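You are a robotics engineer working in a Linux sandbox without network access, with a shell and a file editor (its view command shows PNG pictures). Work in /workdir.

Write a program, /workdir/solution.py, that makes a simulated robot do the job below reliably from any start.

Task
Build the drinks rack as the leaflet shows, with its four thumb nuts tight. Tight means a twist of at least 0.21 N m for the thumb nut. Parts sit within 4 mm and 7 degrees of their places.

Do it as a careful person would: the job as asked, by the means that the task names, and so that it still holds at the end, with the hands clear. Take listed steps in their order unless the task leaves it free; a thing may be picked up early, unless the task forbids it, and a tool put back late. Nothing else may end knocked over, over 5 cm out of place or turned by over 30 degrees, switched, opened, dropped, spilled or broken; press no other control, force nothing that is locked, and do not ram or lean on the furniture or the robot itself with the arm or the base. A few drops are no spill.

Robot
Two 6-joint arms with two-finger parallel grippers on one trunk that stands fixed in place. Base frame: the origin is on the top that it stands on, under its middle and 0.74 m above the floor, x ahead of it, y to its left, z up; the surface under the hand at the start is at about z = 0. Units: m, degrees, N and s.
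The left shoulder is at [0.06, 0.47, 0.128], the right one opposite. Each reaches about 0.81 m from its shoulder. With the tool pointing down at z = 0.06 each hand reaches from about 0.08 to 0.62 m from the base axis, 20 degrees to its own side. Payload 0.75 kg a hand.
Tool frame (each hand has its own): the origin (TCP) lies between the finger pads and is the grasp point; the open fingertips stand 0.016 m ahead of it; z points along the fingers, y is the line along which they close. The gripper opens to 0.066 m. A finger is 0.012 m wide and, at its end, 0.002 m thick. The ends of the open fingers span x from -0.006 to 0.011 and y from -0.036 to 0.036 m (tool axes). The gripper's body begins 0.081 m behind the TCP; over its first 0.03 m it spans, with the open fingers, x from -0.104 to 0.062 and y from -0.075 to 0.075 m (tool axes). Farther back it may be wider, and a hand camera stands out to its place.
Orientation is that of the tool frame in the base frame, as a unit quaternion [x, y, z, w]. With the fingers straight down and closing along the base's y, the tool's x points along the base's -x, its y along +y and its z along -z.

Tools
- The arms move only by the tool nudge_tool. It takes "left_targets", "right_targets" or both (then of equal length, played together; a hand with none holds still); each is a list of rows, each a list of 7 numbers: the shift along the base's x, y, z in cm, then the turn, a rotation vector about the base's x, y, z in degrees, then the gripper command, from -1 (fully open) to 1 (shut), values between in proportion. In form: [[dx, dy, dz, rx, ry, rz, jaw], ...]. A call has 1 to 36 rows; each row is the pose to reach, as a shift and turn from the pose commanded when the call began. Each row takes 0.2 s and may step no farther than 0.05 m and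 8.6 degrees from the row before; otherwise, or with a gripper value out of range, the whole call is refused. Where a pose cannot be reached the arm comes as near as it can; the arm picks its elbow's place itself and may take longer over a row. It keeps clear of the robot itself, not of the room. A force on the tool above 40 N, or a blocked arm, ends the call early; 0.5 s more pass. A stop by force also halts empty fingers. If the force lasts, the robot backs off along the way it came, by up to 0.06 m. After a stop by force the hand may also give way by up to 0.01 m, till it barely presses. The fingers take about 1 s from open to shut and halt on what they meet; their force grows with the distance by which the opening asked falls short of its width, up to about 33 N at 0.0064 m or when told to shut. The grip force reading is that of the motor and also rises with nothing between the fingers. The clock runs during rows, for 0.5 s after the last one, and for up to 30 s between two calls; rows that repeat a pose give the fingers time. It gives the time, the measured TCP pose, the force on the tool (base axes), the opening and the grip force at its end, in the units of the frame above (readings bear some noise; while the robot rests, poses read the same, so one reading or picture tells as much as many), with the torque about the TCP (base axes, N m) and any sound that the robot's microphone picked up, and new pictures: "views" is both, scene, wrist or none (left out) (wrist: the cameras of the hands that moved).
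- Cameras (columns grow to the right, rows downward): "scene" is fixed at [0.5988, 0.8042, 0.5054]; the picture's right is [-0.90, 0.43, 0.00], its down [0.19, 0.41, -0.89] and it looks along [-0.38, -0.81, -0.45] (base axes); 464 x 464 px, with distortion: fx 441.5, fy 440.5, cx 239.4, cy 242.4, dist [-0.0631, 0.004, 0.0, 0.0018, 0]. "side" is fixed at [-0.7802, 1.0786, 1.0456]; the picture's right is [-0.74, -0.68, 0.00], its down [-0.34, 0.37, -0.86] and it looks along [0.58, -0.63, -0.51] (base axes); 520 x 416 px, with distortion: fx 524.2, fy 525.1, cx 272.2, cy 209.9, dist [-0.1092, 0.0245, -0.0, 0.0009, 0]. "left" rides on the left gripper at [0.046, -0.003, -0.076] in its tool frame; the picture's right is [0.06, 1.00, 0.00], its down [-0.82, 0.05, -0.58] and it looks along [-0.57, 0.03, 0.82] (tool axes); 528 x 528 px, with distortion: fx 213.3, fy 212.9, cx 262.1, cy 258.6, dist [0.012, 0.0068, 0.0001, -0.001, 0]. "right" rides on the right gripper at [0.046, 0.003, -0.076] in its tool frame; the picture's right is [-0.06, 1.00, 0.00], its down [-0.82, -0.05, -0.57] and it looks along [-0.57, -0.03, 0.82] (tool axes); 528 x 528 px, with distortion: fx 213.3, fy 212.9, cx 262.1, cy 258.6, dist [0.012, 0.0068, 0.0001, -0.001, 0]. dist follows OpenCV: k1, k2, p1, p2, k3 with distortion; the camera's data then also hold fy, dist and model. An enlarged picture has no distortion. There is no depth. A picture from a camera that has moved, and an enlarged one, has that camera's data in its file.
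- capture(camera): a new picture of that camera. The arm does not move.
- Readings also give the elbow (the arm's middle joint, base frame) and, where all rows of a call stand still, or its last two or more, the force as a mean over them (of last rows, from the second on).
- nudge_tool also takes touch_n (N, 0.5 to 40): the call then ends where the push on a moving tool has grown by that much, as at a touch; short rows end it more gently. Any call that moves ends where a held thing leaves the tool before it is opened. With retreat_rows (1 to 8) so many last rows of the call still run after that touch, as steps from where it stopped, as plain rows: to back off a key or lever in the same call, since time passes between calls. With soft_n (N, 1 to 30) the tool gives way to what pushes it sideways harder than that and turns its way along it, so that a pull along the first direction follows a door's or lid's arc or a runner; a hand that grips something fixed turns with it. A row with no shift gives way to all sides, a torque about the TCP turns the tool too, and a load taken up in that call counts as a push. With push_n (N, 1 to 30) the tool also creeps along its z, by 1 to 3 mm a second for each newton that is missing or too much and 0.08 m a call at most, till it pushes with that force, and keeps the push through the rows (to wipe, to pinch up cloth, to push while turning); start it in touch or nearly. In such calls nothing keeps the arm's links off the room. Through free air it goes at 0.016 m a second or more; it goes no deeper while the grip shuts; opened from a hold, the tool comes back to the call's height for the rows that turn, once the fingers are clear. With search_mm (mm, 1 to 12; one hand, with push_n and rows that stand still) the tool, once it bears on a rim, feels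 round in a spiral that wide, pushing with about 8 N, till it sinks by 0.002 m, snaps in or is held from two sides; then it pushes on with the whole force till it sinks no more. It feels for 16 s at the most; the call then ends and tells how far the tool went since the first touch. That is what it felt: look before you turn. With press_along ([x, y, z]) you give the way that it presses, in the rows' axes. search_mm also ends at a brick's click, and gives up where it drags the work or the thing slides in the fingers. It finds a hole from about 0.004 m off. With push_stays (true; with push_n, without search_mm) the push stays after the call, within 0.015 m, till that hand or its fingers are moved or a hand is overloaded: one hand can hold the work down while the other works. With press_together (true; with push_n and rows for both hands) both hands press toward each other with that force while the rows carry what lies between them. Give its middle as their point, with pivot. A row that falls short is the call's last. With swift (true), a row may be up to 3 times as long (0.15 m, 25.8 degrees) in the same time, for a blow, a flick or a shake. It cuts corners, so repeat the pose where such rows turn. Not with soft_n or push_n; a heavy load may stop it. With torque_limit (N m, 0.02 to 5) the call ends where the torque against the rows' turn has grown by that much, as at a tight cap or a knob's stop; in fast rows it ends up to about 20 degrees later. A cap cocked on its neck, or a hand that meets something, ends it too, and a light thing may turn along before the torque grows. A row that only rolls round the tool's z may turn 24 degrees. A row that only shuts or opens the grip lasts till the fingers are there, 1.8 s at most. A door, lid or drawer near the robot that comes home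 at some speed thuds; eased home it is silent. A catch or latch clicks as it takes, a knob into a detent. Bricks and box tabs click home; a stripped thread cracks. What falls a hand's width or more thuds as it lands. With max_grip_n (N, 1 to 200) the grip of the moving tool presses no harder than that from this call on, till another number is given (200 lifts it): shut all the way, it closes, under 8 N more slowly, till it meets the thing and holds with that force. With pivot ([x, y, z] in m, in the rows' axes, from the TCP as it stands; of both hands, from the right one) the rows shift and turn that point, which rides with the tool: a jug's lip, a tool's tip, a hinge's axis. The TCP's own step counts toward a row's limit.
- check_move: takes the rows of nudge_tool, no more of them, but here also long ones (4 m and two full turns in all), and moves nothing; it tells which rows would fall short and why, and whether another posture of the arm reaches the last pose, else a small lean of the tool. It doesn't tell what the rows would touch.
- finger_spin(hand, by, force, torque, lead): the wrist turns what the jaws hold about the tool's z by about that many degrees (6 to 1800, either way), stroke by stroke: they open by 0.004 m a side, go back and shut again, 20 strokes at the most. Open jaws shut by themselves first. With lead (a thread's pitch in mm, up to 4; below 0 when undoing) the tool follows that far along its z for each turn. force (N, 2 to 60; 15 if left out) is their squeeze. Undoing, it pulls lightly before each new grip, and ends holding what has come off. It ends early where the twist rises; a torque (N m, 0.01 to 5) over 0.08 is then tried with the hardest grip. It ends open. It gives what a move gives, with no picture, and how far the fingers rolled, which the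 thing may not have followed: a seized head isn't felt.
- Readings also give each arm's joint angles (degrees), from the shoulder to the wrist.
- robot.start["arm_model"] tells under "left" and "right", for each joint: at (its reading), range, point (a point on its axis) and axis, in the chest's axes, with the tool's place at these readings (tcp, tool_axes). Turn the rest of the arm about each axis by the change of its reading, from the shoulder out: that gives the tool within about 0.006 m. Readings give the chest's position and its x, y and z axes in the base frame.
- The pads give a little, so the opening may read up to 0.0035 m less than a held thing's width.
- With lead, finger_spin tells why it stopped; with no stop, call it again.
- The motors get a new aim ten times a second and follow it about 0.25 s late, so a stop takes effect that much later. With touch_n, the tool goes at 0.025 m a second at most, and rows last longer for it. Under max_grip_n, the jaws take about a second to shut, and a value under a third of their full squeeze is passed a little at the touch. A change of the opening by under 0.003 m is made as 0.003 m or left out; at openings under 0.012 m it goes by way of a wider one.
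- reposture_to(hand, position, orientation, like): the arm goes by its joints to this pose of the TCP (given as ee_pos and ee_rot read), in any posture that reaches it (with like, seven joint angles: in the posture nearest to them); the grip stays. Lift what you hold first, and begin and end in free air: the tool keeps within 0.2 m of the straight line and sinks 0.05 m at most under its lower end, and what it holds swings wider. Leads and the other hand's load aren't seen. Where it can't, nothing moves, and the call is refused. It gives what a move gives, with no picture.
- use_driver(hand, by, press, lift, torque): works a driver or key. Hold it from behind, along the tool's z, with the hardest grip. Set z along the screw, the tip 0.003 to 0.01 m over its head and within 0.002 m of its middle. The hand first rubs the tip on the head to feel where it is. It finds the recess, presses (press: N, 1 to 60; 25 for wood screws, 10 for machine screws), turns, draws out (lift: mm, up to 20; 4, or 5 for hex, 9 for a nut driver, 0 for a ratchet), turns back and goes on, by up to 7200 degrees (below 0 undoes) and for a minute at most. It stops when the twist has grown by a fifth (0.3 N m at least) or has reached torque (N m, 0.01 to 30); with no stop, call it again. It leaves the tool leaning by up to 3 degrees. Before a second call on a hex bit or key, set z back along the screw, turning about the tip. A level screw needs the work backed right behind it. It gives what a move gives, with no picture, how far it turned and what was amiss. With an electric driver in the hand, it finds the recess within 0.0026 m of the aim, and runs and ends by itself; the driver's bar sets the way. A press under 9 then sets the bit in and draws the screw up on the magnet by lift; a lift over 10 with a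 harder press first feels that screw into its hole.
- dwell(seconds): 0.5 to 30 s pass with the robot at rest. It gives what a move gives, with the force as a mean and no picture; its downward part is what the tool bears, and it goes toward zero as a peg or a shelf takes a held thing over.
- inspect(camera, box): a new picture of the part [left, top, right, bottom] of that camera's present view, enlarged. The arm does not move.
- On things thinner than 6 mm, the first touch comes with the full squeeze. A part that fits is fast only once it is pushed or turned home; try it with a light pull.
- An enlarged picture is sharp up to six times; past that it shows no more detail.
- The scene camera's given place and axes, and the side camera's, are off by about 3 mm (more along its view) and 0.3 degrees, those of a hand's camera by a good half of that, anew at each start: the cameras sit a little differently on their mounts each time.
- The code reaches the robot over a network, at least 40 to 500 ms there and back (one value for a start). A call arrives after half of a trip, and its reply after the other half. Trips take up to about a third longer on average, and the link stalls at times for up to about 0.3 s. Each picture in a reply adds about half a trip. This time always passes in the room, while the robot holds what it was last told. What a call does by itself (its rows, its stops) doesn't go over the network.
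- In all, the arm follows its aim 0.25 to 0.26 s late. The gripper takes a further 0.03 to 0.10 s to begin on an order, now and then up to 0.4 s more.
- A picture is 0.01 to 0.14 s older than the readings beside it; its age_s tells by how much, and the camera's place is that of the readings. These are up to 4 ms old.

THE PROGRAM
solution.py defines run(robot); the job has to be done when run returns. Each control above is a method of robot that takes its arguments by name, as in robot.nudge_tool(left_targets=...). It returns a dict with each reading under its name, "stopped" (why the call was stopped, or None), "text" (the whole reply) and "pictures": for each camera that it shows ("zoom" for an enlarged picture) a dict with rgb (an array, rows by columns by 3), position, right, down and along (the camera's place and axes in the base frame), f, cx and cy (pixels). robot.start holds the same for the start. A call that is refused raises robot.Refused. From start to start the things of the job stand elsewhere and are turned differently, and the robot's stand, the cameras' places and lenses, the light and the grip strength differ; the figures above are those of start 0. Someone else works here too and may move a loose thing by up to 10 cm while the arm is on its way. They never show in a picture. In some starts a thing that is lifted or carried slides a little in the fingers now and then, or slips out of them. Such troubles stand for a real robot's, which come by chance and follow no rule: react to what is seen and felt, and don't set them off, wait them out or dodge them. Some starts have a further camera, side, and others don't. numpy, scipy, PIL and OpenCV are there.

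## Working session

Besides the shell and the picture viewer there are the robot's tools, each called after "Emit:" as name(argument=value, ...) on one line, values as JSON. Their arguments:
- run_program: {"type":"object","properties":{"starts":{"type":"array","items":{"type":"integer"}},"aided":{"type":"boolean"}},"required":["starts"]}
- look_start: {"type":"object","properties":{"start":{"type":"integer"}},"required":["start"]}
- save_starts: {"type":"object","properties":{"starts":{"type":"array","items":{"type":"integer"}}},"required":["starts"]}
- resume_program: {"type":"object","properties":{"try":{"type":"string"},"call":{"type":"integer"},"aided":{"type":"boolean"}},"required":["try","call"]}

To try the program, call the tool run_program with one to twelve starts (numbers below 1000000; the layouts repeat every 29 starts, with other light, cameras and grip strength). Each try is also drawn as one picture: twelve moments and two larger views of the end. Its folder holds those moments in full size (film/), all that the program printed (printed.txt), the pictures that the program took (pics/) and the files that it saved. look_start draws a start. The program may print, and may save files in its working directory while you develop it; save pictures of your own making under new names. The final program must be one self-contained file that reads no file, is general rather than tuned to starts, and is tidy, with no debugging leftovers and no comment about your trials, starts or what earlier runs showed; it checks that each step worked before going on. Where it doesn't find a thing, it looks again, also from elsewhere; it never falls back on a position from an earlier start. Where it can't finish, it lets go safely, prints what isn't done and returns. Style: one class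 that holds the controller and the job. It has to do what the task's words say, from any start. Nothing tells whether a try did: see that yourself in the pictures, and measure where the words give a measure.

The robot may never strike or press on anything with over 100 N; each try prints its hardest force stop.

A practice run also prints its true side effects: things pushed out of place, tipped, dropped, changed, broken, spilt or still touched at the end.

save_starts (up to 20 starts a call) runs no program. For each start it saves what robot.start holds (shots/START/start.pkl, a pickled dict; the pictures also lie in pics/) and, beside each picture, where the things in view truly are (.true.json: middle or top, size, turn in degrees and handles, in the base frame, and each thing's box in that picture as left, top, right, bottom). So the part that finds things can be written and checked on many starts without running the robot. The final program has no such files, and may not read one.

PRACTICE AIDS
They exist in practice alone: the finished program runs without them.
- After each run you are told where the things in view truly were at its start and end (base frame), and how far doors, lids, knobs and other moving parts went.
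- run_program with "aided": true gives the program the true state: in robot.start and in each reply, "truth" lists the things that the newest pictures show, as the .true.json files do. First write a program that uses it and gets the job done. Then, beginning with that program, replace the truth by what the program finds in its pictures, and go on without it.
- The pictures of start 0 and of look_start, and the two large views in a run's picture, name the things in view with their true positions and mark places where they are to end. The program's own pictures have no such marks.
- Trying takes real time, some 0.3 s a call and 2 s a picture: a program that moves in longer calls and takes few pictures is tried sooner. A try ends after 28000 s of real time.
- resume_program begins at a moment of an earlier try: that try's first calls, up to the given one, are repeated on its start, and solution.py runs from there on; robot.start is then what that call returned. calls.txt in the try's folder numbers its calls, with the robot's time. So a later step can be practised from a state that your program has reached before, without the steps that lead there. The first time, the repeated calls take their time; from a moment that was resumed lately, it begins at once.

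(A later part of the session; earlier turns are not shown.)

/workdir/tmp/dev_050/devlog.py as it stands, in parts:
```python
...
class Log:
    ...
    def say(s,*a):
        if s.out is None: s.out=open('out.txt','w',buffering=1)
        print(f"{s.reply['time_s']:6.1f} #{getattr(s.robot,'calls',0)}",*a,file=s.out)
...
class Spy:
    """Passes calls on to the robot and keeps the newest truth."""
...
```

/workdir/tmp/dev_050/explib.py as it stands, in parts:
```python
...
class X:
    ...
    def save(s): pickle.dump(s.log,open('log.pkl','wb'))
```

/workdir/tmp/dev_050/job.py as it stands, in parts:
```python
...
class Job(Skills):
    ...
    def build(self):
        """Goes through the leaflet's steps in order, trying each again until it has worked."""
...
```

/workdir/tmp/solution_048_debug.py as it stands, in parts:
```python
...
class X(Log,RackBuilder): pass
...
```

View /workdir/tmp/t.png

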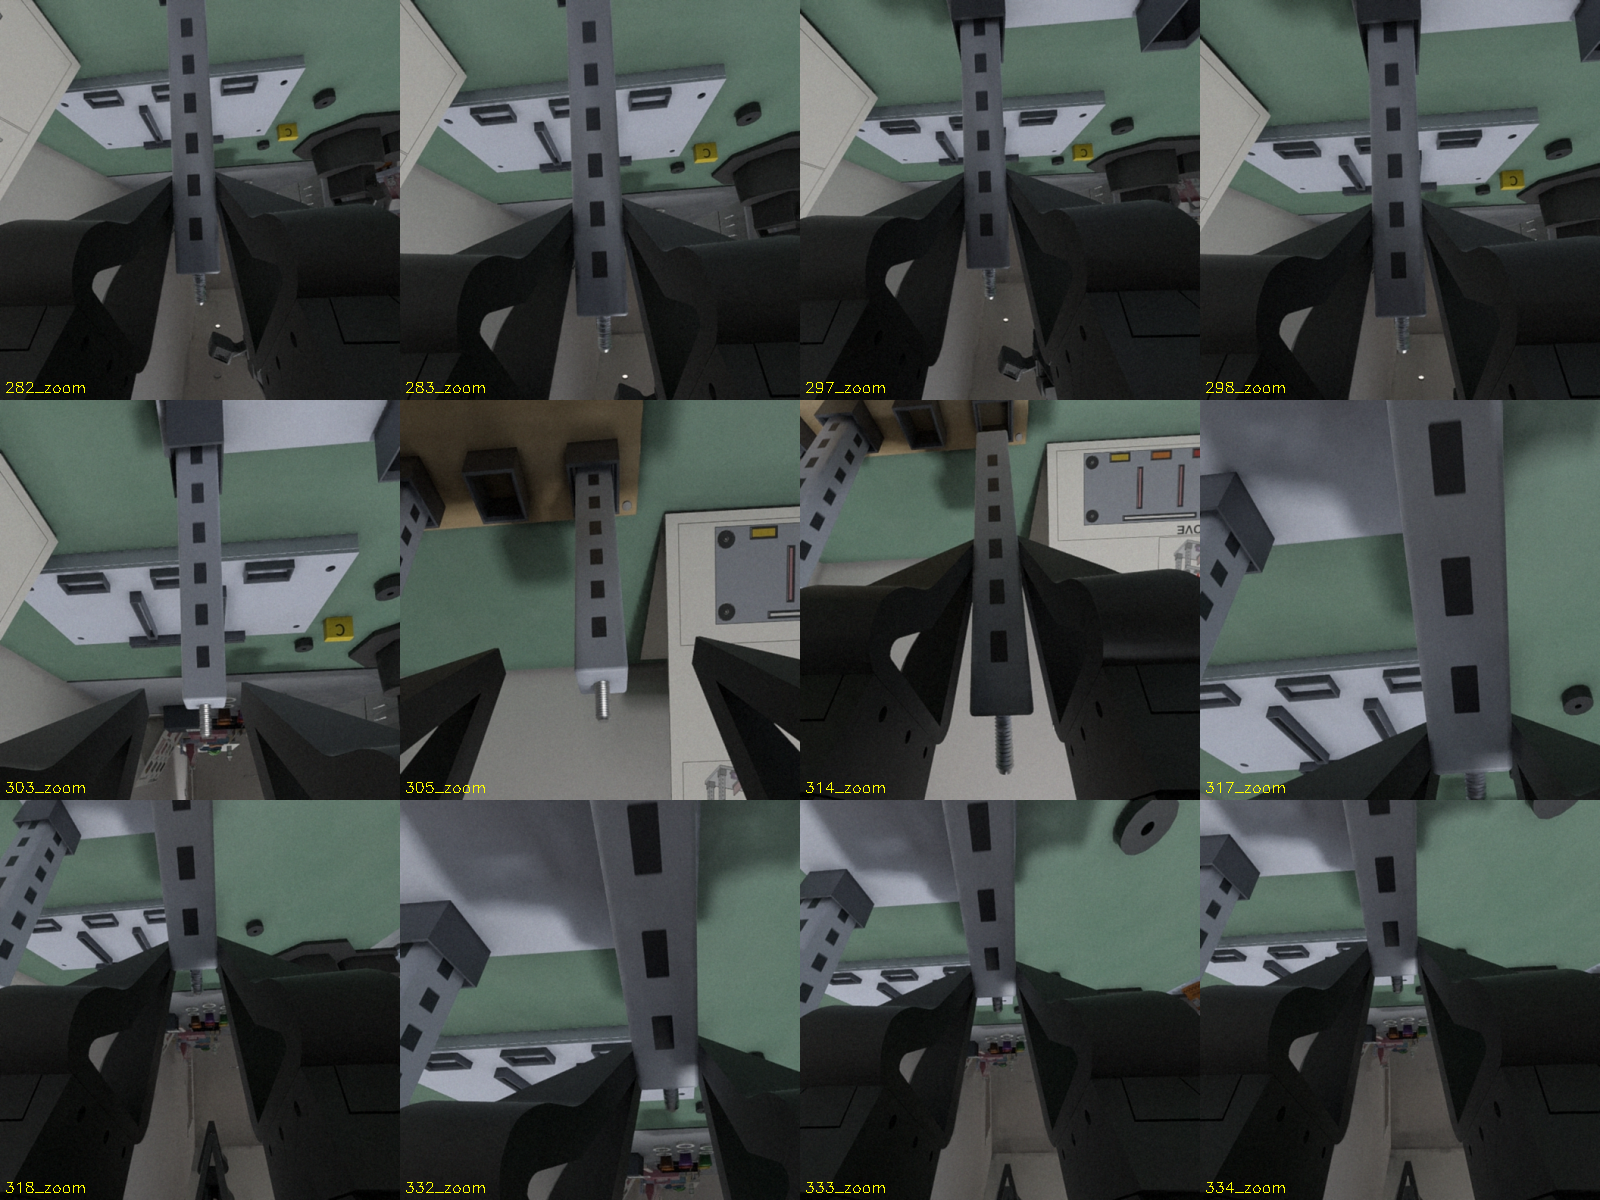

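```bash
cd /workdir; cat > dev/gauges.py <<'E'
import sys,re,collections,numpy as np
C=collections.defaultdict(list); big=[]
for run in sys.argv[1:]:
    L=open(run+'/out.txt').read().split('\n')
    for i,l in enumerate(L):
        if re.search(r'  in hand \[',l):
            j=i-1; P=[]
            while j>=0 and ('TRUTH' in L[j]): j-=1
            m=re.search(r'pic(\d+) (\w+) (\w+) score',L[j])
            if not m: C['none'].append(0); continue
            key=m.groups()
            while (m:=re.search(r'pic(\d+) (\w+) (\w+) score ([\d.]+) n (\d+)',L[j])) and m.groups()[:3]==key:
                P.append((float(m[4]),'REJECT' not in L[j])); j-=1
            k=key[2]; k='tag' if k in('red','green','blue','purple','orange','yellow') else k
            plan=next(p for p in L[i::-1] if ' PLAN ' in p or ' PINCH ' in p).split()
            own=key[1] in plan[4:6] if plan[2]=='PLAN' else True
            C[k,'own' if own else 'other'].append(max([s for s,g in P if g],default=0))
            v=np.array(l.split('[')[1].split(']')[0].split(),float)
            if k in('post','sign','divider','deck') and (np.abs(v[:3]).max()>5 or np.abs(v[3:]).max()>5): big.append((run[-12:],l.split()[1],k,own,max(P)[0],v.round(0).tolist()))
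for k,v in sorted(C.items(),key=str): v=np.array(v); print(k,len(v),'failed',(v==0).sum(),'pct',np.percentile(v[v>0],[0,2,10,50]).round(2) if (v>0).any() else '')
for b in big[:40]: print(*b)
E
python3 dev/gauges.py runs/04[678]*; cat > /tmp/tail.py <<'E'
def run(robot):
    s=X(Spy(robot)); s.steps=s.steps[:10]
    try: s.build()
    except Exception: s.say(traceback.format_exc())
    s.save()
E
python3 dev/build.py debug /tmp/tail.py
```

```text
('deck', 'other') 67 failed 0 pct [0.69 0.76 0.78 0.83]
('deck', 'own') 26 failed 0 pct [0.73 0.75 0.79 0.84]
('divider', 'other') 276 failed 0 pct [0.62 0.65 0.72 0.81]
('nut', 'own') 387 failed 1 pct [0.61 0.69 0.74 0.83]
('post', 'own') 345 failed 6 pct [0.6  0.62 0.67 0.81]
('sign', 'other') 63 failed 0 pct [0.73 0.74 0.78 0.89]
('tag', 'other') 314 failed 0 pct [0.62 0.69 0.78 0.85]
('tag', 'own') 302 failed 2 pct [0.63 0.67 0.73 0.8 ]
/046_start12 #539 post True 0.93 [0.0, 0.0, 16.0, 0.0, -0.0, -0.0]
/046_start12 #541 post True 0.78 [-1.0, 0.0, 18.0, 0.0, -1.0, -0.0]
/046_start12 #543 post True 0.71 [0.0, 0.0, 16.0, -0.0, -0.0, -0.0]
s/046_start4 #268 post True 0.51 [-107.0, 0.0, 40.0, -0.0, 179.0, -1.0]
s/046_start4 #271 post True 0.6 [-89.0, 0.0, 34.0, -0.0, 179.0, -1.0]
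s/046_start4 #297 post True 0.76 [-52.0, -0.0, 22.0, 0.0, -180.0, -0.0]
s/046_start4 #300 post True 0.78 [-52.0, -0.0, 21.0, 0.0, -180.0, -0.0]
s/046_start8 #408 post True 0.68 [-1.0, -0.0, 27.0, 0.0, 0.0, -0.0]
047_start108 #221 divider False 0.84 [-0.0, -0.0, 6.0, 1.0, 0.0, 1.0]
047_start108 #225 divider False 0.89 [-0.0, -0.0, 6.0, 1.0, 0.0, 1.0]
047_start108 #237 divider False 0.84 [0.0, -0.0, 6.0, 1.0, 0.0, 0.0]
047_start109 #1157 sign False 0.84 [2.0, -0.0, 5.0, 1.0, -1.0, -0.0]
047_start109 #1161 sign False 0.82 [2.0, -0.0, 5.0, 1.0, -1.0, -0.0]
047_start109 #1173 sign False 0.87 [2.0, -0.0, 5.0, 1.0, -1.0, -0.0]
048_start122 #216 divider False 0.74 [0.0, -0.0, 6.0, 1.0, 0.0, 1.0]
048_start122 #220 divider False 0.76 [0.0, -0.0, 6.0, 1.0, 0.0, 0.0]
048_start122 #237 divider False 0.79 [1.0, -0.0, 6.0, 1.0, 0.0, 0.0]
048_start126 #353 post True 0.63 [-1.0, -0.0, 39.0, 0.0, -1.0, -0.0]
048_start127 #292 post True 0.81 [3.0, -0.0, 15.0, -0.0, 0.0, -0.0]
048_start127 #296 post True 0.8 [4.0, -0.0, 15.0, -0.0, 0.0, -0.0]
048_start127 #311 post True 0.79 [4.0, -0.0, 15.0, -0.0, -1.0, -0.0]
048_start128 #293 post True 0.94 [2.0, 0.0, 9.0, -0.0, 2.0, 0.0]
```

Emit:
run_program(starts=[226], aided=true)

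```text
start 226: the program ran to its end; ended at 598 s after 380 calls; force stops 0; side effects: none; picture: runs/051_start226/film.png
truly, at the start (base frame, m): upper deck middle [0.442, 0.311, 0.015], turned 0.0 degrees; rack post middle [0.495, -0.253, 0.091], turned -90.0 degrees; bay divider middle [0.295, -0.262, 0.033], turned -90.0 degrees; rack post middle [0.495, -0.311, 0.091], turned -90.0 degrees; bay divider middle [0.295, -0.314, 0.033], turned -90.0 degrees; rack post middle [0.495, -0.369, 0.091], turned -90.0 degrees; bay divider middle [0.295, -0.366, 0.033], turned -90.0 degrees; rack post middle [0.495, -0.427, 0.091], turned -90.0 degrees; bay divider middle [0.295, -0.418, 0.033], turned -90.0 degrees; red bay tag middle [0.197, -0.063, 0.015], turned 71.0 degrees; orange bay tag middle [0.128, 0.035, 0.015], turned 39.0 degrees; yellow bay tag middle [0.234, 0.386, 0.015], turned 0.0 degrees; green bay tag middle [0.246, 0.02, 0.015], turned 44.0 degrees; blue bay tag middle [0.147, -0.121, 0.015], turned 78.0 degrees; purple bay tag middle [0.482, -0.035, 0.015], turned 141.0 degrees; drinks sign middle [0.405, -0.34, 0.038], turned -90.0 degrees
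truly, at the end (base frame, m): upper deck middle [0.442, 0.311, 0.015], turned 0.0 degrees; rack post middle [0.304, 0.13, 0.101], turned 0.0 degrees; bay divider middle [0.295, -0.262, 0.033], turned -90.0 degrees; rack post middle [0.416, 0.13, 0.101], turned 90.0 degrees; bay divider middle [0.295, -0.314, 0.033], turned -90.0 degrees; rack post middle [0.304, -0.16, 0.101], turned -1.0 degrees; bay divider middle [0.362, -0.058, 0.043], turned -90.0 degrees; rack post middle [0.416, -0.16, 0.101], turned -90.0 degrees; bay divider middle [0.362, 0.028, 0.043], turned -90.0 degrees; red bay tag middle [0.197, -0.063, 0.015], turned 71.0 degrees; orange bay tag middle [0.128, 0.035, 0.015], turned 39.0 degrees; yellow bay tag middle [0.234, 0.386, 0.015], turned 0.0 degrees; green bay tag middle [0.297, 0.071, 0.033], turned 90.0 degrees; blue bay tag middle [0.297, -0.015, 0.033], turned 90.0 degrees; purple bay tag middle [0.297, -0.101, 0.033], turned 90.0 degrees; drinks sign middle [0.405, -0.34, 0.038], turned -90.0 degrees
The rack is built.
```

```bash
cd /workdir && cp tmp/final_050.py solution.py && md5sum solution.py && wc -l solution.py dev/*.py && ls runs | tail -20
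```

```text
e661e0fcc59b1e535da4ffebfa656853  solution.py
  2299 solution.py
    21 dev/arm.py
    26 dev/build.py
    19 dev/cal1.py
    14 dev/cal2.py
    19 dev/cal3.py
    45 dev/cal4.py
     9 dev/cal5.py
    37 dev/cm.py
   353 dev/core.py
    19 dev/deckway.py
    82 dev/devlog.py
    75 dev/dry.py
     4 dev/ed.py
    28 dev/explib.py
    18 dev/eyes.py
    22 dev/fake.py
    17 dev/fr.py
    21 dev/gauges.py
    43 dev/geo.py
     7 dev/geo2.py
     7 dev/geo3.py
   122 dev/geom.py
   195 dev/job.py
    18 dev/kin.py
    24 dev/lint.py
    33 dev/models.py
    15 dev/montage.py
    18 dev/nuts.py
    19 dev/ov.py
     6 dev/pics.py
   438 dev/plan.py
    43 dev/reach.py
    18 dev/replay.py
    32 dev/rs.py
    25 dev/rs2.py
   360 dev/search.py
   108 dev/shapes.py
   182 dev/sight.py
    76 dev/sim.py
   585 dev/skills.py
    15 dev/slides.py
    18 dev/stats.py
    18 dev/t1.py
    43 dev/t_.py
    13 dev/tab.py
    15 dev/tile.py
    26 dev/tp.py
   148 dev/vis.py
  5798 total
048_start125
048_start126
048_start127
048_start128
048_start137
049_start3
050_start216
050_start217
050_start218
050_start219
050_start220
050_start221
050_start222
050_start223
050_start224
050_start225
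050_start226
050_start227
051_start226
dry
```

```bash
cd /workdir && cat dev/skills.py
```

```text
from search import *
U = np.array([1000] * 3 + [1 / DEG] * 3)

# ---------------------------------------------------------------- figures for looking and handling

# Doubt on a part's pose between the pads, and what is added to it because the part may slide there.
GRIPPED = np.array([1 * MM, .35 * MM, 1.3 * MM, .6 * DEG, 1.7 * DEG, .9 * DEG])
SLIDING = np.array([3 * MM, .1 * MM, 4 * MM, .15 * DEG, 5 * DEG, .15 * DEG])
SEATED = doubts(1, 1, 1.5, 1.5)
# Tool poses from which the left hand (and, mirrored, the right) looks over the table: place, yaw and tilt.
LOOKOUTS = (((.34, .38, .32), 0, 0), ((.29, .14, .30), -30, 5), ((.36, .12, .26), -90, 10), ((.20, .10, .30), -70, 0),
            ((.24, .24, .30), -160, -5), ((.22, .28, .32), 0, -10), ((.44, .30, .27), -10, 5), ((.34, .44, .30), 70, 0))
# Where (mm, in its own axes) the tool may stand before a grip, in the order of liking.
STAND_OFFS = ((-15, 0, -70), (0, 0, -70), (15, 0, -60), (0, 0, -45), (0, 0, -30), (0, 25, -70), (0, -25, -70),
              (-35, 0, -70), (35, 0, -70), (0, 0, -110))
SIGHT = spin(1, -12 * DEG)[:, 2]
# Flat parts show badly to the hand that holds them, so the other hand looks at their face: its axis.
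FACES = dict(divider=1, sign=0, deck=2, **{colour: 0 for colour in TAG_COLOURS})
# Poses that look much the same as the true one: half turns (axis, height of their centre in mm) and shifts.
ALIKE = {kind: [twist(np.r_[0, 0, 0, np.pi * np.eye(3)[axis]], height * MM * UP) for axis, height in turns]
         for kind, turns in dict(nut=[(0, 10)], post=[(0, 70), (0, 80), (0, 90)], deck=[(2, 0)], divider=[(0, 25)],
                                 sign=[(0, 30), (1, 30), (2, 0)], **{c: [(0, 15)] for c in TAG_COLOURS}).items()}
ALIKE['post'] += [pose(.02 * UP), pose(-.02 * UP)]
# Thumb nuts: the height of one that bears on the deck, its thread's pitch, the wrist's sweep in a stroke,
# the twist (N m) that is asked for, and the rise in the wrist's torque that is aimed at.
NUT_SPAN, OFF_AXIS = NUT_WIDTH + .02, 2.5 * MM
NUT_SEAT, PITCH, SWEEP, ASKED, TIGHT = (FLOOR - 1.2) * MM, 1 * MM, 290 * DEG, .21, .31


class Skills(Search):
    # ------------------------------------------------------------ guided moves

    def travel(self, arm, q, corners=None):
        """Takes the arm to the posture q through free air, by the given corners or by a way that it finds."""
        if arm.lost or arm.aim is None:
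            with suppress(self.robot.Refused):
                self.reposture(arm, arm.q)
        if corners is None and q is not None:
            corners = self.route(arm, q)
        if corners is None:
            raise RuntimeError('there is no clear way')
        path, step = [arm.q], .04 if self.held(arm) is None else .028
        for corner in corners:
            path += self.between(path[-1], corner, step)
        if (not self.follow(arm, path[1:-1] + [q + share * (path[-2] - q) for share in (.4, .12, 0)])
                and np.linalg.norm((q - arm.q) * JOINT_REACH) > .025):
            raise RuntimeError('the arm was stopped on its way')

    def park(self, arm):
        q = self.posture(arm, pose(arm.shoulder + (.24, -.03 * np.sign(arm.shoulder[1]), .19), pointing(0, 0)))
        if np.abs(q - arm.q).max() > .1:
            self.travel(arm, q)

    def glide(self, arm, T, step=.008, push=None, free=True):
        """Takes the tool straight to T, or leaned as little as it takes to get there."""
        T = self.eased(arm, T)
        path = None if T is None else self.line(arm, self.where(arm), T, step)
        if path is None:
            raise RuntimeError('a place is out of reach')
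        if not self.follow(arm, path, push, free) and free and push is None:
            raise RuntimeError('the hand was stopped on its way')

    def miss(self, arm, T, point):
        """How far a point (in the tool's frame) and the tool's axes are from where they are with the tool at T."""
        now = self.where(arm)
        return np.r_[apply(now, point) - apply(T, point), turn_of(now @ inverse(T))]

    def line_up(self, arm, T, back, point, within=.7 * MM, turned=.8 * DEG, short=np.inf):
        """Nears T from the side of back in short steps, so that no joint turns round, until it ends in line."""
        for attempt in range(3):
            for distance in (.015, .010, .005, 0)[attempt == 0:]:
                self.glide(arm, pose(distance * back) @ T)
            miss = self.miss(arm, self.eased(arm, T), point)
            self.log('  lined up', miss * U)
            if (np.linalg.norm(np.cross(miss[:3], back)) < within and np.linalg.norm(miss[3:]) < turned
                    and abs(miss[:3] @ back) < short):
                return

    def set_fingers(self, arm, opening):
        arm.opening = float(np.clip(opening, 0, FULL_OPEN))
        self.play(arm, [self.resting_aim(arm) if arm.rest is None else arm.rest] * 6)

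    # ------------------------------------------------------------ looking

    def go_and_see(self, arm, targets, distance, tilts=(0, 20, 40), liking=lambda sight: 0):
        """Takes a free hand to where its camera sees some things or points best, from a direction that is liked."""
        centre = np.mean([(t if isinstance(t, np.ndarray) else self.corners(t)).mean(0) for t in targets], 0)
        room, choices = self.obstacles(arm), []
        for yaw, tilt, away in product(range(0, 360, 20), tilts, distance * np.array([1, 1.3, 1.65, 2.1])):
            axes = pointing(yaw * DEG, tilt * DEG)
            T = pose(centre - axes @ (away * SIGHT + arm.mount[:3, 3]), axes)
            q = self.posture(arm, T, 3 * DEG)
            if q is not None and self.clearance(arm, q, room, FULL_OPEN) > .03:
                sight = np.mean([self.seen(arm, T, target) for target in targets]) + liking(axes @ SIGHT)
                choices.append((1.3 * sight - away - .3 * (away > 2 * distance) - .02 * np.abs(q - arm.q).sum(), q))
        for _, q in sorted(choices, key=lambda choice: -choice[0])[:3]:
            arm.opening = FULL_OPEN
            if (corners := self.route(arm, q, [.022])) is not None:
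                self.travel(arm, q, corners)
                return True
        return False

    def watch(self, arm, thing, *more, earlier=()):
        """Takes a free hand to where it sees a thing from the side: before its face, or else unlike earlier cameras."""
        corners = self.corners(thing)
        face = self.where(thing)[:3, FACES[thing.kind]] if thing.kind in FACES else np.zeros(3)
        used = [unit(corners.mean(0) - camera[:3, 3]) for camera in earlier]

        def liking(sight):
            facing = sight @ face if thing.kind == 'sign' else abs(sight @ face)
            return (.2 if used else .8) * facing - 3 * sum(max(sight @ way - .75, 0) for way in used)

        return self.go_and_see(arm, [thing, *more], .12 + .45 * np.ptp(corners, axis=0).max(), (12, 25, 38, 50), liking)

    def nearest_arm(self, point):
        return self.left if point[1] > 0 else self.right

    def seek(self, thing):
        """Looks for a lost thing in or on the place that it was bound for, and round where it came down."""
        errand, last = thing.errand, thing.last[:3, 3]
        arm = self.nearest_arm(last)
        if (thing.fallen and errand is not None and errand.parent is not None
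                and np.hypot(*((self.where(errand.parent) @ errand.slot)[:3, 3] - last)[:2]) < .05):
            axis, angle = (0, 13) if thing.kind in TAG_COLOURS else (0, 4) if thing.kind == 'sign' else (1, 8)
            more = [(-1, 0)] if thing.kind == 'nut' else [(1, 2), (1, -2)] * (thing.kind in TAG_COLOURS)
            guesses = [raised(errand.slot, share * DEPTH[thing.kind]) @ pose(axes=spin(axis, tilt * angle * DEG))
                       for share, tilt in [(1, 0), (0, 0), (.5, 1), (.5, -1), *more]]
            for eye in (arm, self.other(arm)):
                self.believe(thing, guesses[0], doubts(4, 2.5, 3, 3), errand.parent)
                self.park(self.other(eye))
                if self.watch(eye, thing):
                    if self.measure(self.photograph(eye, self.corners(thing), .04), thing, guesses[1:], least=.65):
                        self.log('check', thing)
                        return
            thing.T = thing.parent = None
        radius, steep, views = .09, .3, ((arm, self.floor(last), .25), (arm, 0, .34))
        if thing is self.deck:
            radius, steep, views = .17, .8, ((arm, 0, .4), (self.other(arm), 0, .4))
        for eye, level, distance in views:
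            ring = np.array([(*last[:2], level) + spin(2, a) @ (radius, 0, .01) for a in np.arange(8) * np.pi / 4])
            if thing.T is None:
                self.park(self.other(eye))
                if self.go_and_see(eye, [ring], distance, liking=lambda sight: -steep * sight[2]):
                    self.scan(eye)

    def scan(self, arm):
        """Looks round from where the hand is, and follows up any sign of a fallen part."""
        view = self.look_round(arm)
        fallen = {thing.kind: thing for thing in self.everything if thing.T is None and thing.fallen}
        for thing, clue in [(thing, self.clues(view, thing)) for thing in fallen.values()]:
            if not self.hunt(thing, [clue]):
                thing.T = None

    def hunt(self, thing, clues):
        """Adds pictures from other sides until they agree on a fallen part's pose and its edges show there."""
        eye = None
        while True:
            T, score = self.tumbled_guess(thing, clues)
            self.believe(thing, T, doubts(3, 3, 5, 5))
            if eye is not None and self.in_the_open(thing):
                view = self.photograph(eye, self.corners(thing), .025)
                if self.measure(view, thing, [T @ S for S in ALIKE[thing.kind]], least=.65, count=40):
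                    self.log('FOUND', thing.kind, apply(thing.T, middle_of(thing)) * 1000, thing.T[:3, 2])
                    self.log('check', thing)
                    return True
            if score < .025 or len(clues) > 3:
                return False
            eye = self.nearest_arm(T[:3, 3] * (-1 if len(clues) == 3 and abs(T[1, 3]) < .2 else 1))
            self.park(self.other(eye))
            if not self.watch(eye, thing, earlier=[clue.camera for clue in clues]):
                return False
            view, thing.T = self.photograph(eye, self.corners(thing), .07), None
            for plate in (self.base, self.tray):
                self.measure(view, plate, count=100)
            clues.append(self.clues(view, thing))

    def survey(self, wanted, thorough=False):
        """Looks from one place after another, until the wanted things are known."""
        def found():
            return all(self.known(thing) for thing in wanted)

        for thing in wanted:
            if thing.T is None and thing.last is not None:
                self.seek(thing)
        for jitter, arm in product((0, 1), self.arms):
            side = np.sign(arm.shoulder[1])
            for thing in wanted:
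                thing.fallen |= bool(jitter) and thing.T is None and thing.last is not None
            for k, (place, yaw, tilt) in enumerate(LOOKOUTS):
                if found() and not (thorough and not jitter and k < 5):
                    break
                x, y, z, turned = jitter * self.random.uniform((-.07, -.07, 0, -50), (.07, .07, .05, 50))
                axes = pointing((side * yaw + turned) * DEG, tilt * DEG)
                q = self.posture(arm, pose(np.multiply(place, (1, side, 1)) + (x, y, z), axes))
                self.park(self.other(arm))
                if q is not None and self.clearance(arm, q, self.obstacles(arm), FULL_OPEN) > .015:
                    arm.opening = FULL_OPEN
                    self.travel(arm, q)
                    self.scan(arm)
        if not found():
            raise RuntimeError('not found: ' + ', '.join(name_of(t) for t in wanted if not self.known(t)))

    def letter_is_upright(self, view, tag):
        """Whether the letter, which is printed toward a tag's top, shows at the believed end."""
        T = inverse(self.camera(view.arm)) @ self.where(tag)
        y, z = np.meshgrid(np.arange(-12, 12, .25), np.arange(4, 26.1, .25))
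        points = apply(T, np.dstack([0 * y - 5.8 * np.sign(T[:3, 3] @ T[:3, 0]), y, z]) * MM)
        pixels = project(view, points).astype(np.float32)
        pale = cv2.remap(view.image.min(2) / view.image.max(2), pixels[..., 0], pixels[..., 1], cv2.INTER_LINEAR)
        self.log('  letter', z[pale >= (np.median(pale) + pale.max()) / 2].mean() - z.mean())
        return z[pale >= (np.median(pale) + pale.max()) / 2].mean() > z.mean()

    def orient(self, view, thing):
        """Chooses among the poses that look alike. True if the believed one was wrong."""
        believed = thing.T
        if thing.kind in TAG_COLOURS:
            merits = [self.letter_is_upright(view, thing), .5]
        elif thing.kind == 'divider':
            merits = [self.where(thing)[2, 2], 0]
        else:
            merits = []
            for thing.T in [believed] + [believed @ S for S in ALIKE[thing.kind]]:
                fit = self.compare(view, thing)
                merits.append(fit.count * (fit.score - .5) + 3 * (thing.T is believed))
        self.log('  merits', np.array(merits, float))
        thing.T = believed
        if np.argmax(merits):
            turned = believed @ ALIKE[thing.kind][np.argmax(merits) - 1]
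            self.believe(thing, turned, doubts(1.5, 1.5, 2, 2), thing.parent)
            self.measure(view, thing, least=.45)
        return np.argmax(merits) > 0

    def examine(self, thing):
        """Takes another look at a fallen part, and tells which way round it lies."""
        if thing.parent is None:
            eye = self.nearest_arm(self.where(thing)[:3, 3])
            self.park(self.other(eye))
            self.watch(eye, thing)
            self.loosen(thing, doubts(1.5, 1.5, 2, 2))
            view = self.photograph(eye, self.corners(thing))
            if not self.measure(view, thing, least=.5):
                self.lose(thing)
                raise RuntimeError(f'the {name_of(thing)} is not where it seemed to be')
            self.orient(view, thing)
            self.log('EXAMINED', thing.kind, apply(thing.T, middle_of(thing)) * 1000, thing.T[:3, 2])
            self.log('check', thing)
        thing.fallen = False

    def gauge(self, arm, thing, view=None):
        """Measures how a thing sits in the fingers, where it may have slid down."""
        if view is None:
            view = self.photograph(arm, self.corners(thing), .02)
        self.loosen(thing, SLIDING, pose(PAD))
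        down = -self.where(arm)[2, :3] * [1, 0, 1]
        lengths = dict(nut=(.006,), deck=(.007,)).get(thing.kind, (.007, .014, .021, .028))
        if thing is self.deck:
            self.loosen(thing, doubts(0, 0, .5, .5), pose(PAD))
        self.measure(view, thing, [pose(down * length) @ thing.T for length in lengths], enough=.8)
        self.log('check', thing)
< truncated lines 260-307 >
...        q = self.posture(arm, above)
                best = max(best, (self.clearance(arm, q, room, FULL_OPEN), q), key=lambda entry: entry[0])
        return best[1]

    def move_aside(self, thing):
        """Takes a part for which there is no plan to a free spot, held in whatever way it can be, if any."""
        pinch = self.pinch(thing)
        if pinch is None:
            return False
        arm, grip = pinch.arm, pinch.grip
        self.log('PINCH', thing.kind, arm.name, grip.tilt, round(grip.width, 3), round(pinch.cost, 1), pinch.place[:3, 3])
        self.park(self.other(arm))
        arm.opening, arm.grip = FULL_OPEN, grip
        self.travel(arm, self.approach(arm, thing, grip))
        self.locate(arm, thing)
        here, arm.opening = self.where(thing), pinch.opening
        for back in (.03, .015, .007, 0):
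            self.glide(arm, here @ grip.T @ pose((0, 0, -back)), free=False)
        self.set_fingers(arm, 0)
        self.log('  pinched', arm.width, self.miss(arm, here @ grip.T, PAD) * U)
        grip.width = max(arm.width + MM, 5 * MM)
        if not self.holds(arm):
            raise RuntimeError(f'the fingers missed the {name_of(thing)}')
        to_tool = inverse(self.where(arm))
        self.believe(thing, to_tool @ here, doubts(2, .5, 1, 10), arm, to_tool @ pose(here[:3, 3]))
        thing.origin, thing.errand = (None, here), None
        self.glide(arm, raised(self.where(arm), .04), free=False)
        self.put(arm, thing, None, pinch.place)
        return True

    def take(self, arm, thing, grip):
        """Closes the fingers on a thing, which may be in the other hand. Gives the tool's pose."""
        arm.opening, arm.grip = FULL_OPEN, grip
        self.travel(arm, self.approach(arm, thing, grip))
        if thing.parent is self.other(arm):
            self.measure(self.photograph(arm, self.corners(thing), .03), thing, least=.7)
            T, arm.opening = self.where(thing) @ grip.T, min(grip.width + .018, FULL_OPEN)
        else:
            self.locate(arm, thing)
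            T = self.where(thing) @ grip.T
            arm.opening = self.fits(arm, T, grip, self.obstacles(arm, [thing], both=False)) or grip.width + .01
        self.glide(arm, T @ pose((0, 0, -.028)))
        if thing.parent is None:
            self.locate(arm, thing)
            T = self.where(thing) @ grip.T
        self.line_up(arm, T @ pose((0, 0, -.006)), -T[:3, 2], PAD, within=1.2 * MM, turned=1.5 * DEG)
        self.glide(arm, T, free=False)
        self.set_fingers(arm, 0)
        self.log('  gripped', arm.width, arm.squeeze, self.miss(arm, T, PAD) * U)
        if not self.holds(arm):
            raise RuntimeError(f'the fingers missed the {name_of(thing)}')
        off = untwist(inverse(self.where(arm)) @ T, PAD) * [1, 0, 1, 0, 1, 0]
        self.believe(thing, twist(off, PAD) @ inverse(grip.T), GRIPPED, arm, pose(PAD))
        return T

    def pick(self, arm, thing, grip):
        parent = thing.parent
        T = self.take(arm, thing, grip)
        thing.origin = parent, inverse(self.where(parent)) @ T @ inverse(grip.T)
        self.glide(arm, raised(T, DEPTH[thing.kind]), .006, free=False)
        self.glide(arm, raised(T, DEPTH[thing.kind] + .025), .012, free=False)
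        if thing.kind not in ('divider', 'sign'):
            self.gauge(arm, thing)

    def hand_over(self, thing, plan):
        """Passes a held thing to the other hand, which takes it by its usual grip."""
        giver, taker = plan.take.arm, plan.put.arm
        self.travel(giver, self.posture(giver, plan.meeting @ plan.take.grip.T))
        self.gauge(giver, thing)
        if self.watch(taker, thing):
            view = self.photograph(taker, self.corners(thing), .03)
            self.gauge(giver, thing, view)
            believed = thing.T
            if thing.kind in ('sign', 'post', 'nut') and self.orient(view, thing):
                thing.origin = thing.origin[0], thing.origin[1] @ inverse(believed) @ thing.T
                raise RuntimeError(f'the {name_of(thing)} is the other way round')
        self.take(taker, thing, plan.put.grip)
        thing.origin = thing.errand.parent, thing.errand.slot
        self.let_go(giver)
        self.park(giver)

    def let_go(self, arm):
        self.set_fingers(arm, max(arm.opening, arm.width + .013))
        self.glide(arm, self.where(arm) @ pose((0, 0, -.03)), free=False)
        self.glide(arm, self.where(arm) @ pose((0, 0, -.035)), .015, free=False)

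    def lower(self, arm, thing):
        """Takes a held thing that has nowhere to go straight down to what lies below, to be left there."""
        room, load = self.obstacles(arm), self.load(arm)
        postures = (self.posture(arm, raised(self.where(arm), -depth)) for depth in np.arange(.004, .5, .004))
        path = takewhile(lambda q: q is not None and self.clearance(arm, q, room, arm.width, load) > -MM, postures)
        self.follow(arm, [arm.q, *path], free=False)
        self.lose(thing, fallen=True)

    def end_on(self, arm, hover):
        """A way that brings the deck lengthwise over the posts, where a fall would leave it face up; or None."""
        along = self.base.T[:3, 1]
        offset = along @ (self.where(arm) - hover)[:3, 3]
        path = self.line(arm, pose(np.sign(offset) * .35 * along) @ hover, hover, .045) if abs(offset) > .2 else None
        room, load = self.obstacles(arm), self.load(arm)
        if path is None or any(self.clearance(arm, q, room, arm.width, load) < .006 for q in path):
            return None
        corners = self.route(arm, path[0])
        self.log('END ON', corners is not None)
        return corners and corners + path[1:]

    def put(self, arm, thing, parent, slot):
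        """Sets a held thing into its slot on parent, or down on the table, and lets go of it."""
        depth, eye, drift = DEPTH[thing.kind], arm, np.zeros(3)
        near = None if parent is None else self.surroundings(parent, slot)
        fine = (.4 * MM, .2 * DEG) if thing is self.deck else (.7 * MM, 1 * DEG)

        def tool(height):
            return pose(drift + height * UP) @ self.where(parent) @ slot @ inverse(thing.T)

        def miss():
            return self.miss(arm, tool(0), thing.T[:3, 3])

        def short():
            feet = np.c_[CORNERS, [FLOOR] * 4] * MM if thing is self.deck else np.zeros((1, 3))
            return max(self.miss(arm, tool(0), point)[2] for point in apply(thing.T, feet))

        hover = self.eased(arm, tool(depth + .028))
        if hover is None:
            raise RuntimeError('a place is out of reach')
        corners = self.end_on(arm, hover) if thing is self.deck and parent is not None else None
        self.travel(arm, self.posture(arm, hover), corners)
        for attempt in range(8 if thing.kind == 'nut' else 5):
            if eye is arm and parent is not None and (thing.kind in FACES or attempt == 2):
                if self.watch(self.other(arm), thing, near):
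                    eye = self.other(arm)
            if attempt in (2, 4) and parent is not None:
                self.loosen(self.base, doubts(2, 0, 0, .5))
                self.track(self.photograph(eye), parent)
            self.take_aim(eye, arm, thing, parent, near)
            if eye is not arm:
                self.glide(arm, tool(depth + .018))
                self.take_aim(eye, arm, thing, parent, near)
            if parent is not None:
                self.line_up(arm, tool(depth + .004), UP, thing.T[:3, 3], *fine)
            for push in (None, -5 * UP):
                self.glide(arm, tool(max(depth - .007, 0)), .004, free=False, push=push)
                self.log('  entered', miss() * U, self.reply[arm.name + '_ft_force'])
                if miss()[2] < depth - .003:
                    self.glide(arm, tool(0), .005, push=-4 * UP)
                    self.log('  seated', miss() * U, self.reply[arm.name + '_ft_force'])
                    break
            self.take_aim(eye, arm, thing, parent, near)
            self.log('  short', miss() * U)
            tipped = thing.kind == 'nut' and parent is not None and np.linalg.norm(miss()[3:5]) > 5 * DEG
            if short() < (.009 if thing is self.deck else .003) and not tipped:
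                break
            if thing.kind == 'nut':
                drift = spin(2, attempt * 144 * DEG)[0] * (1.5 if attempt < 5 else .7) * MM
            else:
                drift = np.clip(drift + miss()[:3], -1.5 * MM, 1.5 * MM) * [1, 1, 0] * (attempt % 2 == 0)
            self.glide(arm, raised(self.where(arm), .03) if tipped else tool(depth + .028), free=False)
            if tipped:
                raise RuntimeError('the nut has tipped in the fingers')
        else:
            raise RuntimeError(f'the {name_of(thing)} does not go in')
        self.believe(thing, slot, SEATED, parent)
        self.let_go(arm)
        self.confirm(thing, None if eye is arm and thing.kind in FACES else eye)

    @staticmethod
    def sits(thing, slot):
        off = untwist(inverse(slot) @ thing.T, middle_of(thing))
        return (max(np.hypot(*off[:2]), off[2]) < 3.2 * MM
                and np.linalg.norm(off[3:5] if thing.kind == 'nut' else off[3:]) < 6 * DEG)

    def confirm(self, thing, eye=None):
        """Makes sure that a thing sits where it is believed to; looks from elsewhere before it says otherwise."""
        parent, slot, seen = thing.parent, thing.T, None
        nearest = self.nearest_arm(self.where(thing)[:3, 3])
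        for attempt, eye in list(enumerate((eye, nearest, self.other(nearest))))[eye is None:]:
            self.believe(thing, slot, SEATED, parent)
            if attempt:
                self.park(self.other(eye))
                if not self.watch(eye, thing):
                    continue
            view = self.photograph(eye, self.corners(thing), .03)
            if parent is not None:
                self.track(view, parent)
            if self.measure(view, thing, [raised(slot, .005)] * (thing.kind in FACES)):
                seen = thing.T
                self.log('check', thing)
                self.log('  placed', untwist(inverse(slot) @ thing.T, middle_of(thing)) * U)
                if parent is None or self.sits(thing, slot):
                    return
        if seen is None:
            self.lose(thing, fallen=True)
        else:
            self.believe(thing, seen, SEATED, parent)
        raise RuntimeError(f'the {name_of(thing)} does not sit in its place')

    # ------------------------------------------------------------ nuts

    def roll(self, arm, angle, step=6 * DEG, **options):
        """Turns the wrist until it reads angle, nodding so that a gripped nut stays in place. False if stopped."""
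        aim, nod = arm.rest if arm.aim is None else arm.aim, OFF_AXIS / HAND * (arm.opening == 0)
        arm.rest = np.r_[arm.rest[:5], angle]
        angles = np.linspace(arm.q[5], angle, int(abs(angle - arm.q[5]) / step) + 2)[1:]
        aims = [np.r_[aim[:4], aim[4] + nod * (np.cos(aim[5]) - np.cos(a)), a] for a in angles]
        return self.play(arm, aims, **options)

    def wrist_torque(self, arm):
        return -self.where(arm)[:3, 2] @ self.reply[arm.name + '_ft_torque']

    def grip_nut(self, arm, nut):
        """Takes hold of a nut on its stud, with the wrist turned back. False if it didn't show there."""
        def tool(height):
            foot = self.where(nut)[:3, 3] + max(NUT_SEAT + 2 * MM - nut.T[2, 3], 0) * UP
            axes = pointing(np.arctan2(*(foot - arm.shoulder)[1::-1]), 0) @ spin(2, -SWEEP / 2)
            return pose(foot + (height + .0125) * UP - axes @ (OFF_AXIS, 0, PAD[2]), axes)

        def miss():
            return self.miss(arm, tool(0), PAD)[:3]

        arm.opening = NUT_SPAN
        if np.linalg.norm(miss()) > .03:
            self.travel(arm, self.posture(arm, self.eased(arm, tool(.04))))
            self.glide(arm, tool(.015))
        else:
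            if miss()[2] < -2 * MM:
                self.glide(arm, raised(self.where(arm), .015), free=False)
            self.roll(arm, -SWEEP / 2, 16 * DEG)
        self.loosen(self.base, doubts(.8, 0, 0, .2))
        self.loosen(nut, doubts(.3, .4, .5, 0))
        if not self.measure(self.photograph(arm, self.corners(nut), .02), nut, least=.45):
            self.let_go(arm)
            self.confirm(nut, arm)
            return False
        highest = 4 * MM if nut.T[2, 3] > NUT_SEAT + MM else 2.5 * MM
        if np.hypot(*miss()[:2]) > 1.5 * MM or not -2.5 * MM < miss()[2] < highest:
            self.line_up(arm, tool(0), UP, PAD, 1.2 * MM, 2 * DEG, 1.8 * MM)
        self.set_fingers(arm, 0)
        if nut.T[2, 3] > NUT_SEAT + 4.5 * MM:
            self.glide(arm, raised(self.where(arm), -1.5 * MM), push=-4 * UP)
        self.log('  SCREW height', round(nut.T[2, 3] * 1000 - FLOOR, 2), 'miss', self.miss(arm, tool(0), PAD) * U, arm.width, arm.squeeze)
        return True

    def wrench(self, arm, nut):
        """One stroke on a gripped nut; gives the highest twist that it bore.

        Near the deck the wrist goes in small steps, as its torque is only read well at rest."""
        slack = (nut.T[2, 3] - NUT_SEAT - .6 * MM) / PITCH * 2 * np.pi
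        start, width, twists = arm.q[5], arm.width, [0]
        while arm.q[5] < SWEEP / 2 - 5 * DEG and self.holds(arm) and arm.width > width - MM:
            free = min(start + slack, SWEEP / 2)
            if len(twists) > 1 and twists[-1] < .07 and free > arm.q[5] + 20 * DEG:
                if not self.roll(arm, free, torque_limit=.1):
                    slack = 0
                    continue
                arm.idle.append(self.wrist_torque(arm))
            else:
                self.roll(arm, arm.q[5] + (12 if twists[-1] < .07 else 6 if twists[-1] < .18 else 4) * DEG)
            twists.append(self.wrist_torque(arm) - np.median(arm.idle))
            if twists[-1] > TIGHT - .05:
                self.take_readings(self.robot.dwell(seconds=.5))
                twists[-1] = (twists[-1] + self.wrist_torque(arm) - np.median(arm.idle)) / 2
            self.log('    twist', round((arm.q[5] - start) / DEG), round(twists[-1], 3), arm.width, np.round(self.reply[arm.name + '_ft_force'], 0), round(np.median(arm.idle), 3))
            if twists[-1] > TIGHT or max(twists[:-2], default=0) > max(.18, *twists[-2:]):
                break
        nut.T = raised(nut.T, -PITCH * (arm.q[5] - start) / (2 * np.pi))
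        self.set_fingers(arm, NUT_SPAN)
        return max(twists)

    def tighten(self, arm, nut):
        """Runs a nut down its stud and pulls it tight: to the aim, or several times as hard as the fingers can."""
        surplus = 0
        for _ in range(18):
            if self.grip_nut(arm, nut):
                most = self.wrench(arm, nut)
                surplus += max(most - ASKED, 0)
                if (most > TIGHT or surplus > .15) and nut.T[2, 3] < NUT_SEAT + 1.5 * MM:
                    self.let_go(arm)
                    return
        raise RuntimeError('a nut does not get tight')
```

```bash
cd /workdir && sed -n 245,312p dev/skills.py
```

```text
            self.log('EXAMINED', thing.kind, apply(thing.T, middle_of(thing)) * 1000, thing.T[:3, 2])
            self.log('check', thing)
        thing.fallen = False

    def gauge(self, arm, thing, view=None):
        """Measures how a thing sits in the fingers, where it may have slid down."""
        if view is None:
            view = self.photograph(arm, self.corners(thing), .02)
        self.loosen(thing, SLIDING, pose(PAD))
        down = -self.where(arm)[2, :3] * [1, 0, 1]
        lengths = dict(nut=(.006,), deck=(.007,)).get(thing.kind, (.007, .014, .021, .028))
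        if thing is self.deck:
            self.loosen(thing, doubts(0, 0, .5, .5), pose(PAD))
        self.measure(view, thing, [pose(down * length) @ thing.T for length in lengths], enough=.8)
        self.log('check', thing)
        self.log('  in hand', untwist(thing.T @ arm.grip.T, PAD) * U)

    def surroundings(self, parent, slot):
        """Points round a place on the rack."""
        if np.abs(slot[:2, 3]).max() < MM:
            return apply(self.where(parent), np.array([(*at, z) for at in CORNERS for z in (46, 90, 130)]) * MM)
        ticks = (-.05, 0, .05)
        return apply(self.where(parent), np.clip(slot[:3, 3] + list(product(ticks, ticks, (.008,))),
                                                 parent.shape.low, parent.shape.high))

    def take_aim(self, eye, arm, thing, parent, near):
        """Measures a held thing and the part of the rack that it goes into."""
        if parent is not None and thing is not self.deck:
            self.track(self.photograph(arm, near, .03), parent)
        if eye is arm:
            self.gauge(arm, thing)
            return
        view = self.photograph(eye, np.r_[near, self.corners(thing)], .02)
        self.track(view, parent)
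        for post in self.things:
            if thing is self.deck and post.kind == 'post':
                self.measure(view, post)
        self.gauge(arm, thing, view)
        self.measure(self.photograph(arm, self.corners(thing), .02), thing)
        self.log('  in hand 2', untwist(thing.T @ arm.grip.T, PAD) * U)

    # ------------------------------------------------------------ handling

    def locate(self, arm, thing):
        """Measures a thing that is about to be taken; drops it from what is known if it isn't there."""
        leaning = np.abs(self.where(thing)[2, :3]).max() < .99
        self.loosen(thing, doubts(2.5, 1.5, 4, 4) if leaning else
                    doubts(2.5, .2, .3, 4) if thing.parent is None else doubts(.4, .1, .3, .3))
        view = self.photograph(arm, self.corners(thing), .03)
        if thing.parent is not None:
            self.track(view, thing.parent)
        if not self.measure(view, thing, least=.45 if leaning else .5):
            self.lose(thing, fallen=self.where(thing)[2, 2] < .99 or self.where(thing)[2, 3] > .006)
            raise RuntimeError(f'the {name_of(thing)} is not where it was')
        self.log('check', thing)

    def approach(self, arm, thing, grip):
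        """A clear posture short of a grip, from which the thing is looked at."""
        T, room, best = self.where(thing) @ grip.T, self.obstacles(arm, both=False), (-np.inf, None)
        for back in STAND_OFFS:
            above = self.eased(arm, T @ pose(np.array(back) * MM))
            if above is not None and best[0] < 4 * MM:
                q = self.posture(arm, above)
                best = max(best, (self.clearance(arm, q, room, FULL_OPEN), q), key=lambda entry: entry[0])
        return best[1]

    def move_aside(self, thing):
        """Takes a part for which there is no plan to a free spot, held in whatever way it can be, if any."""
```

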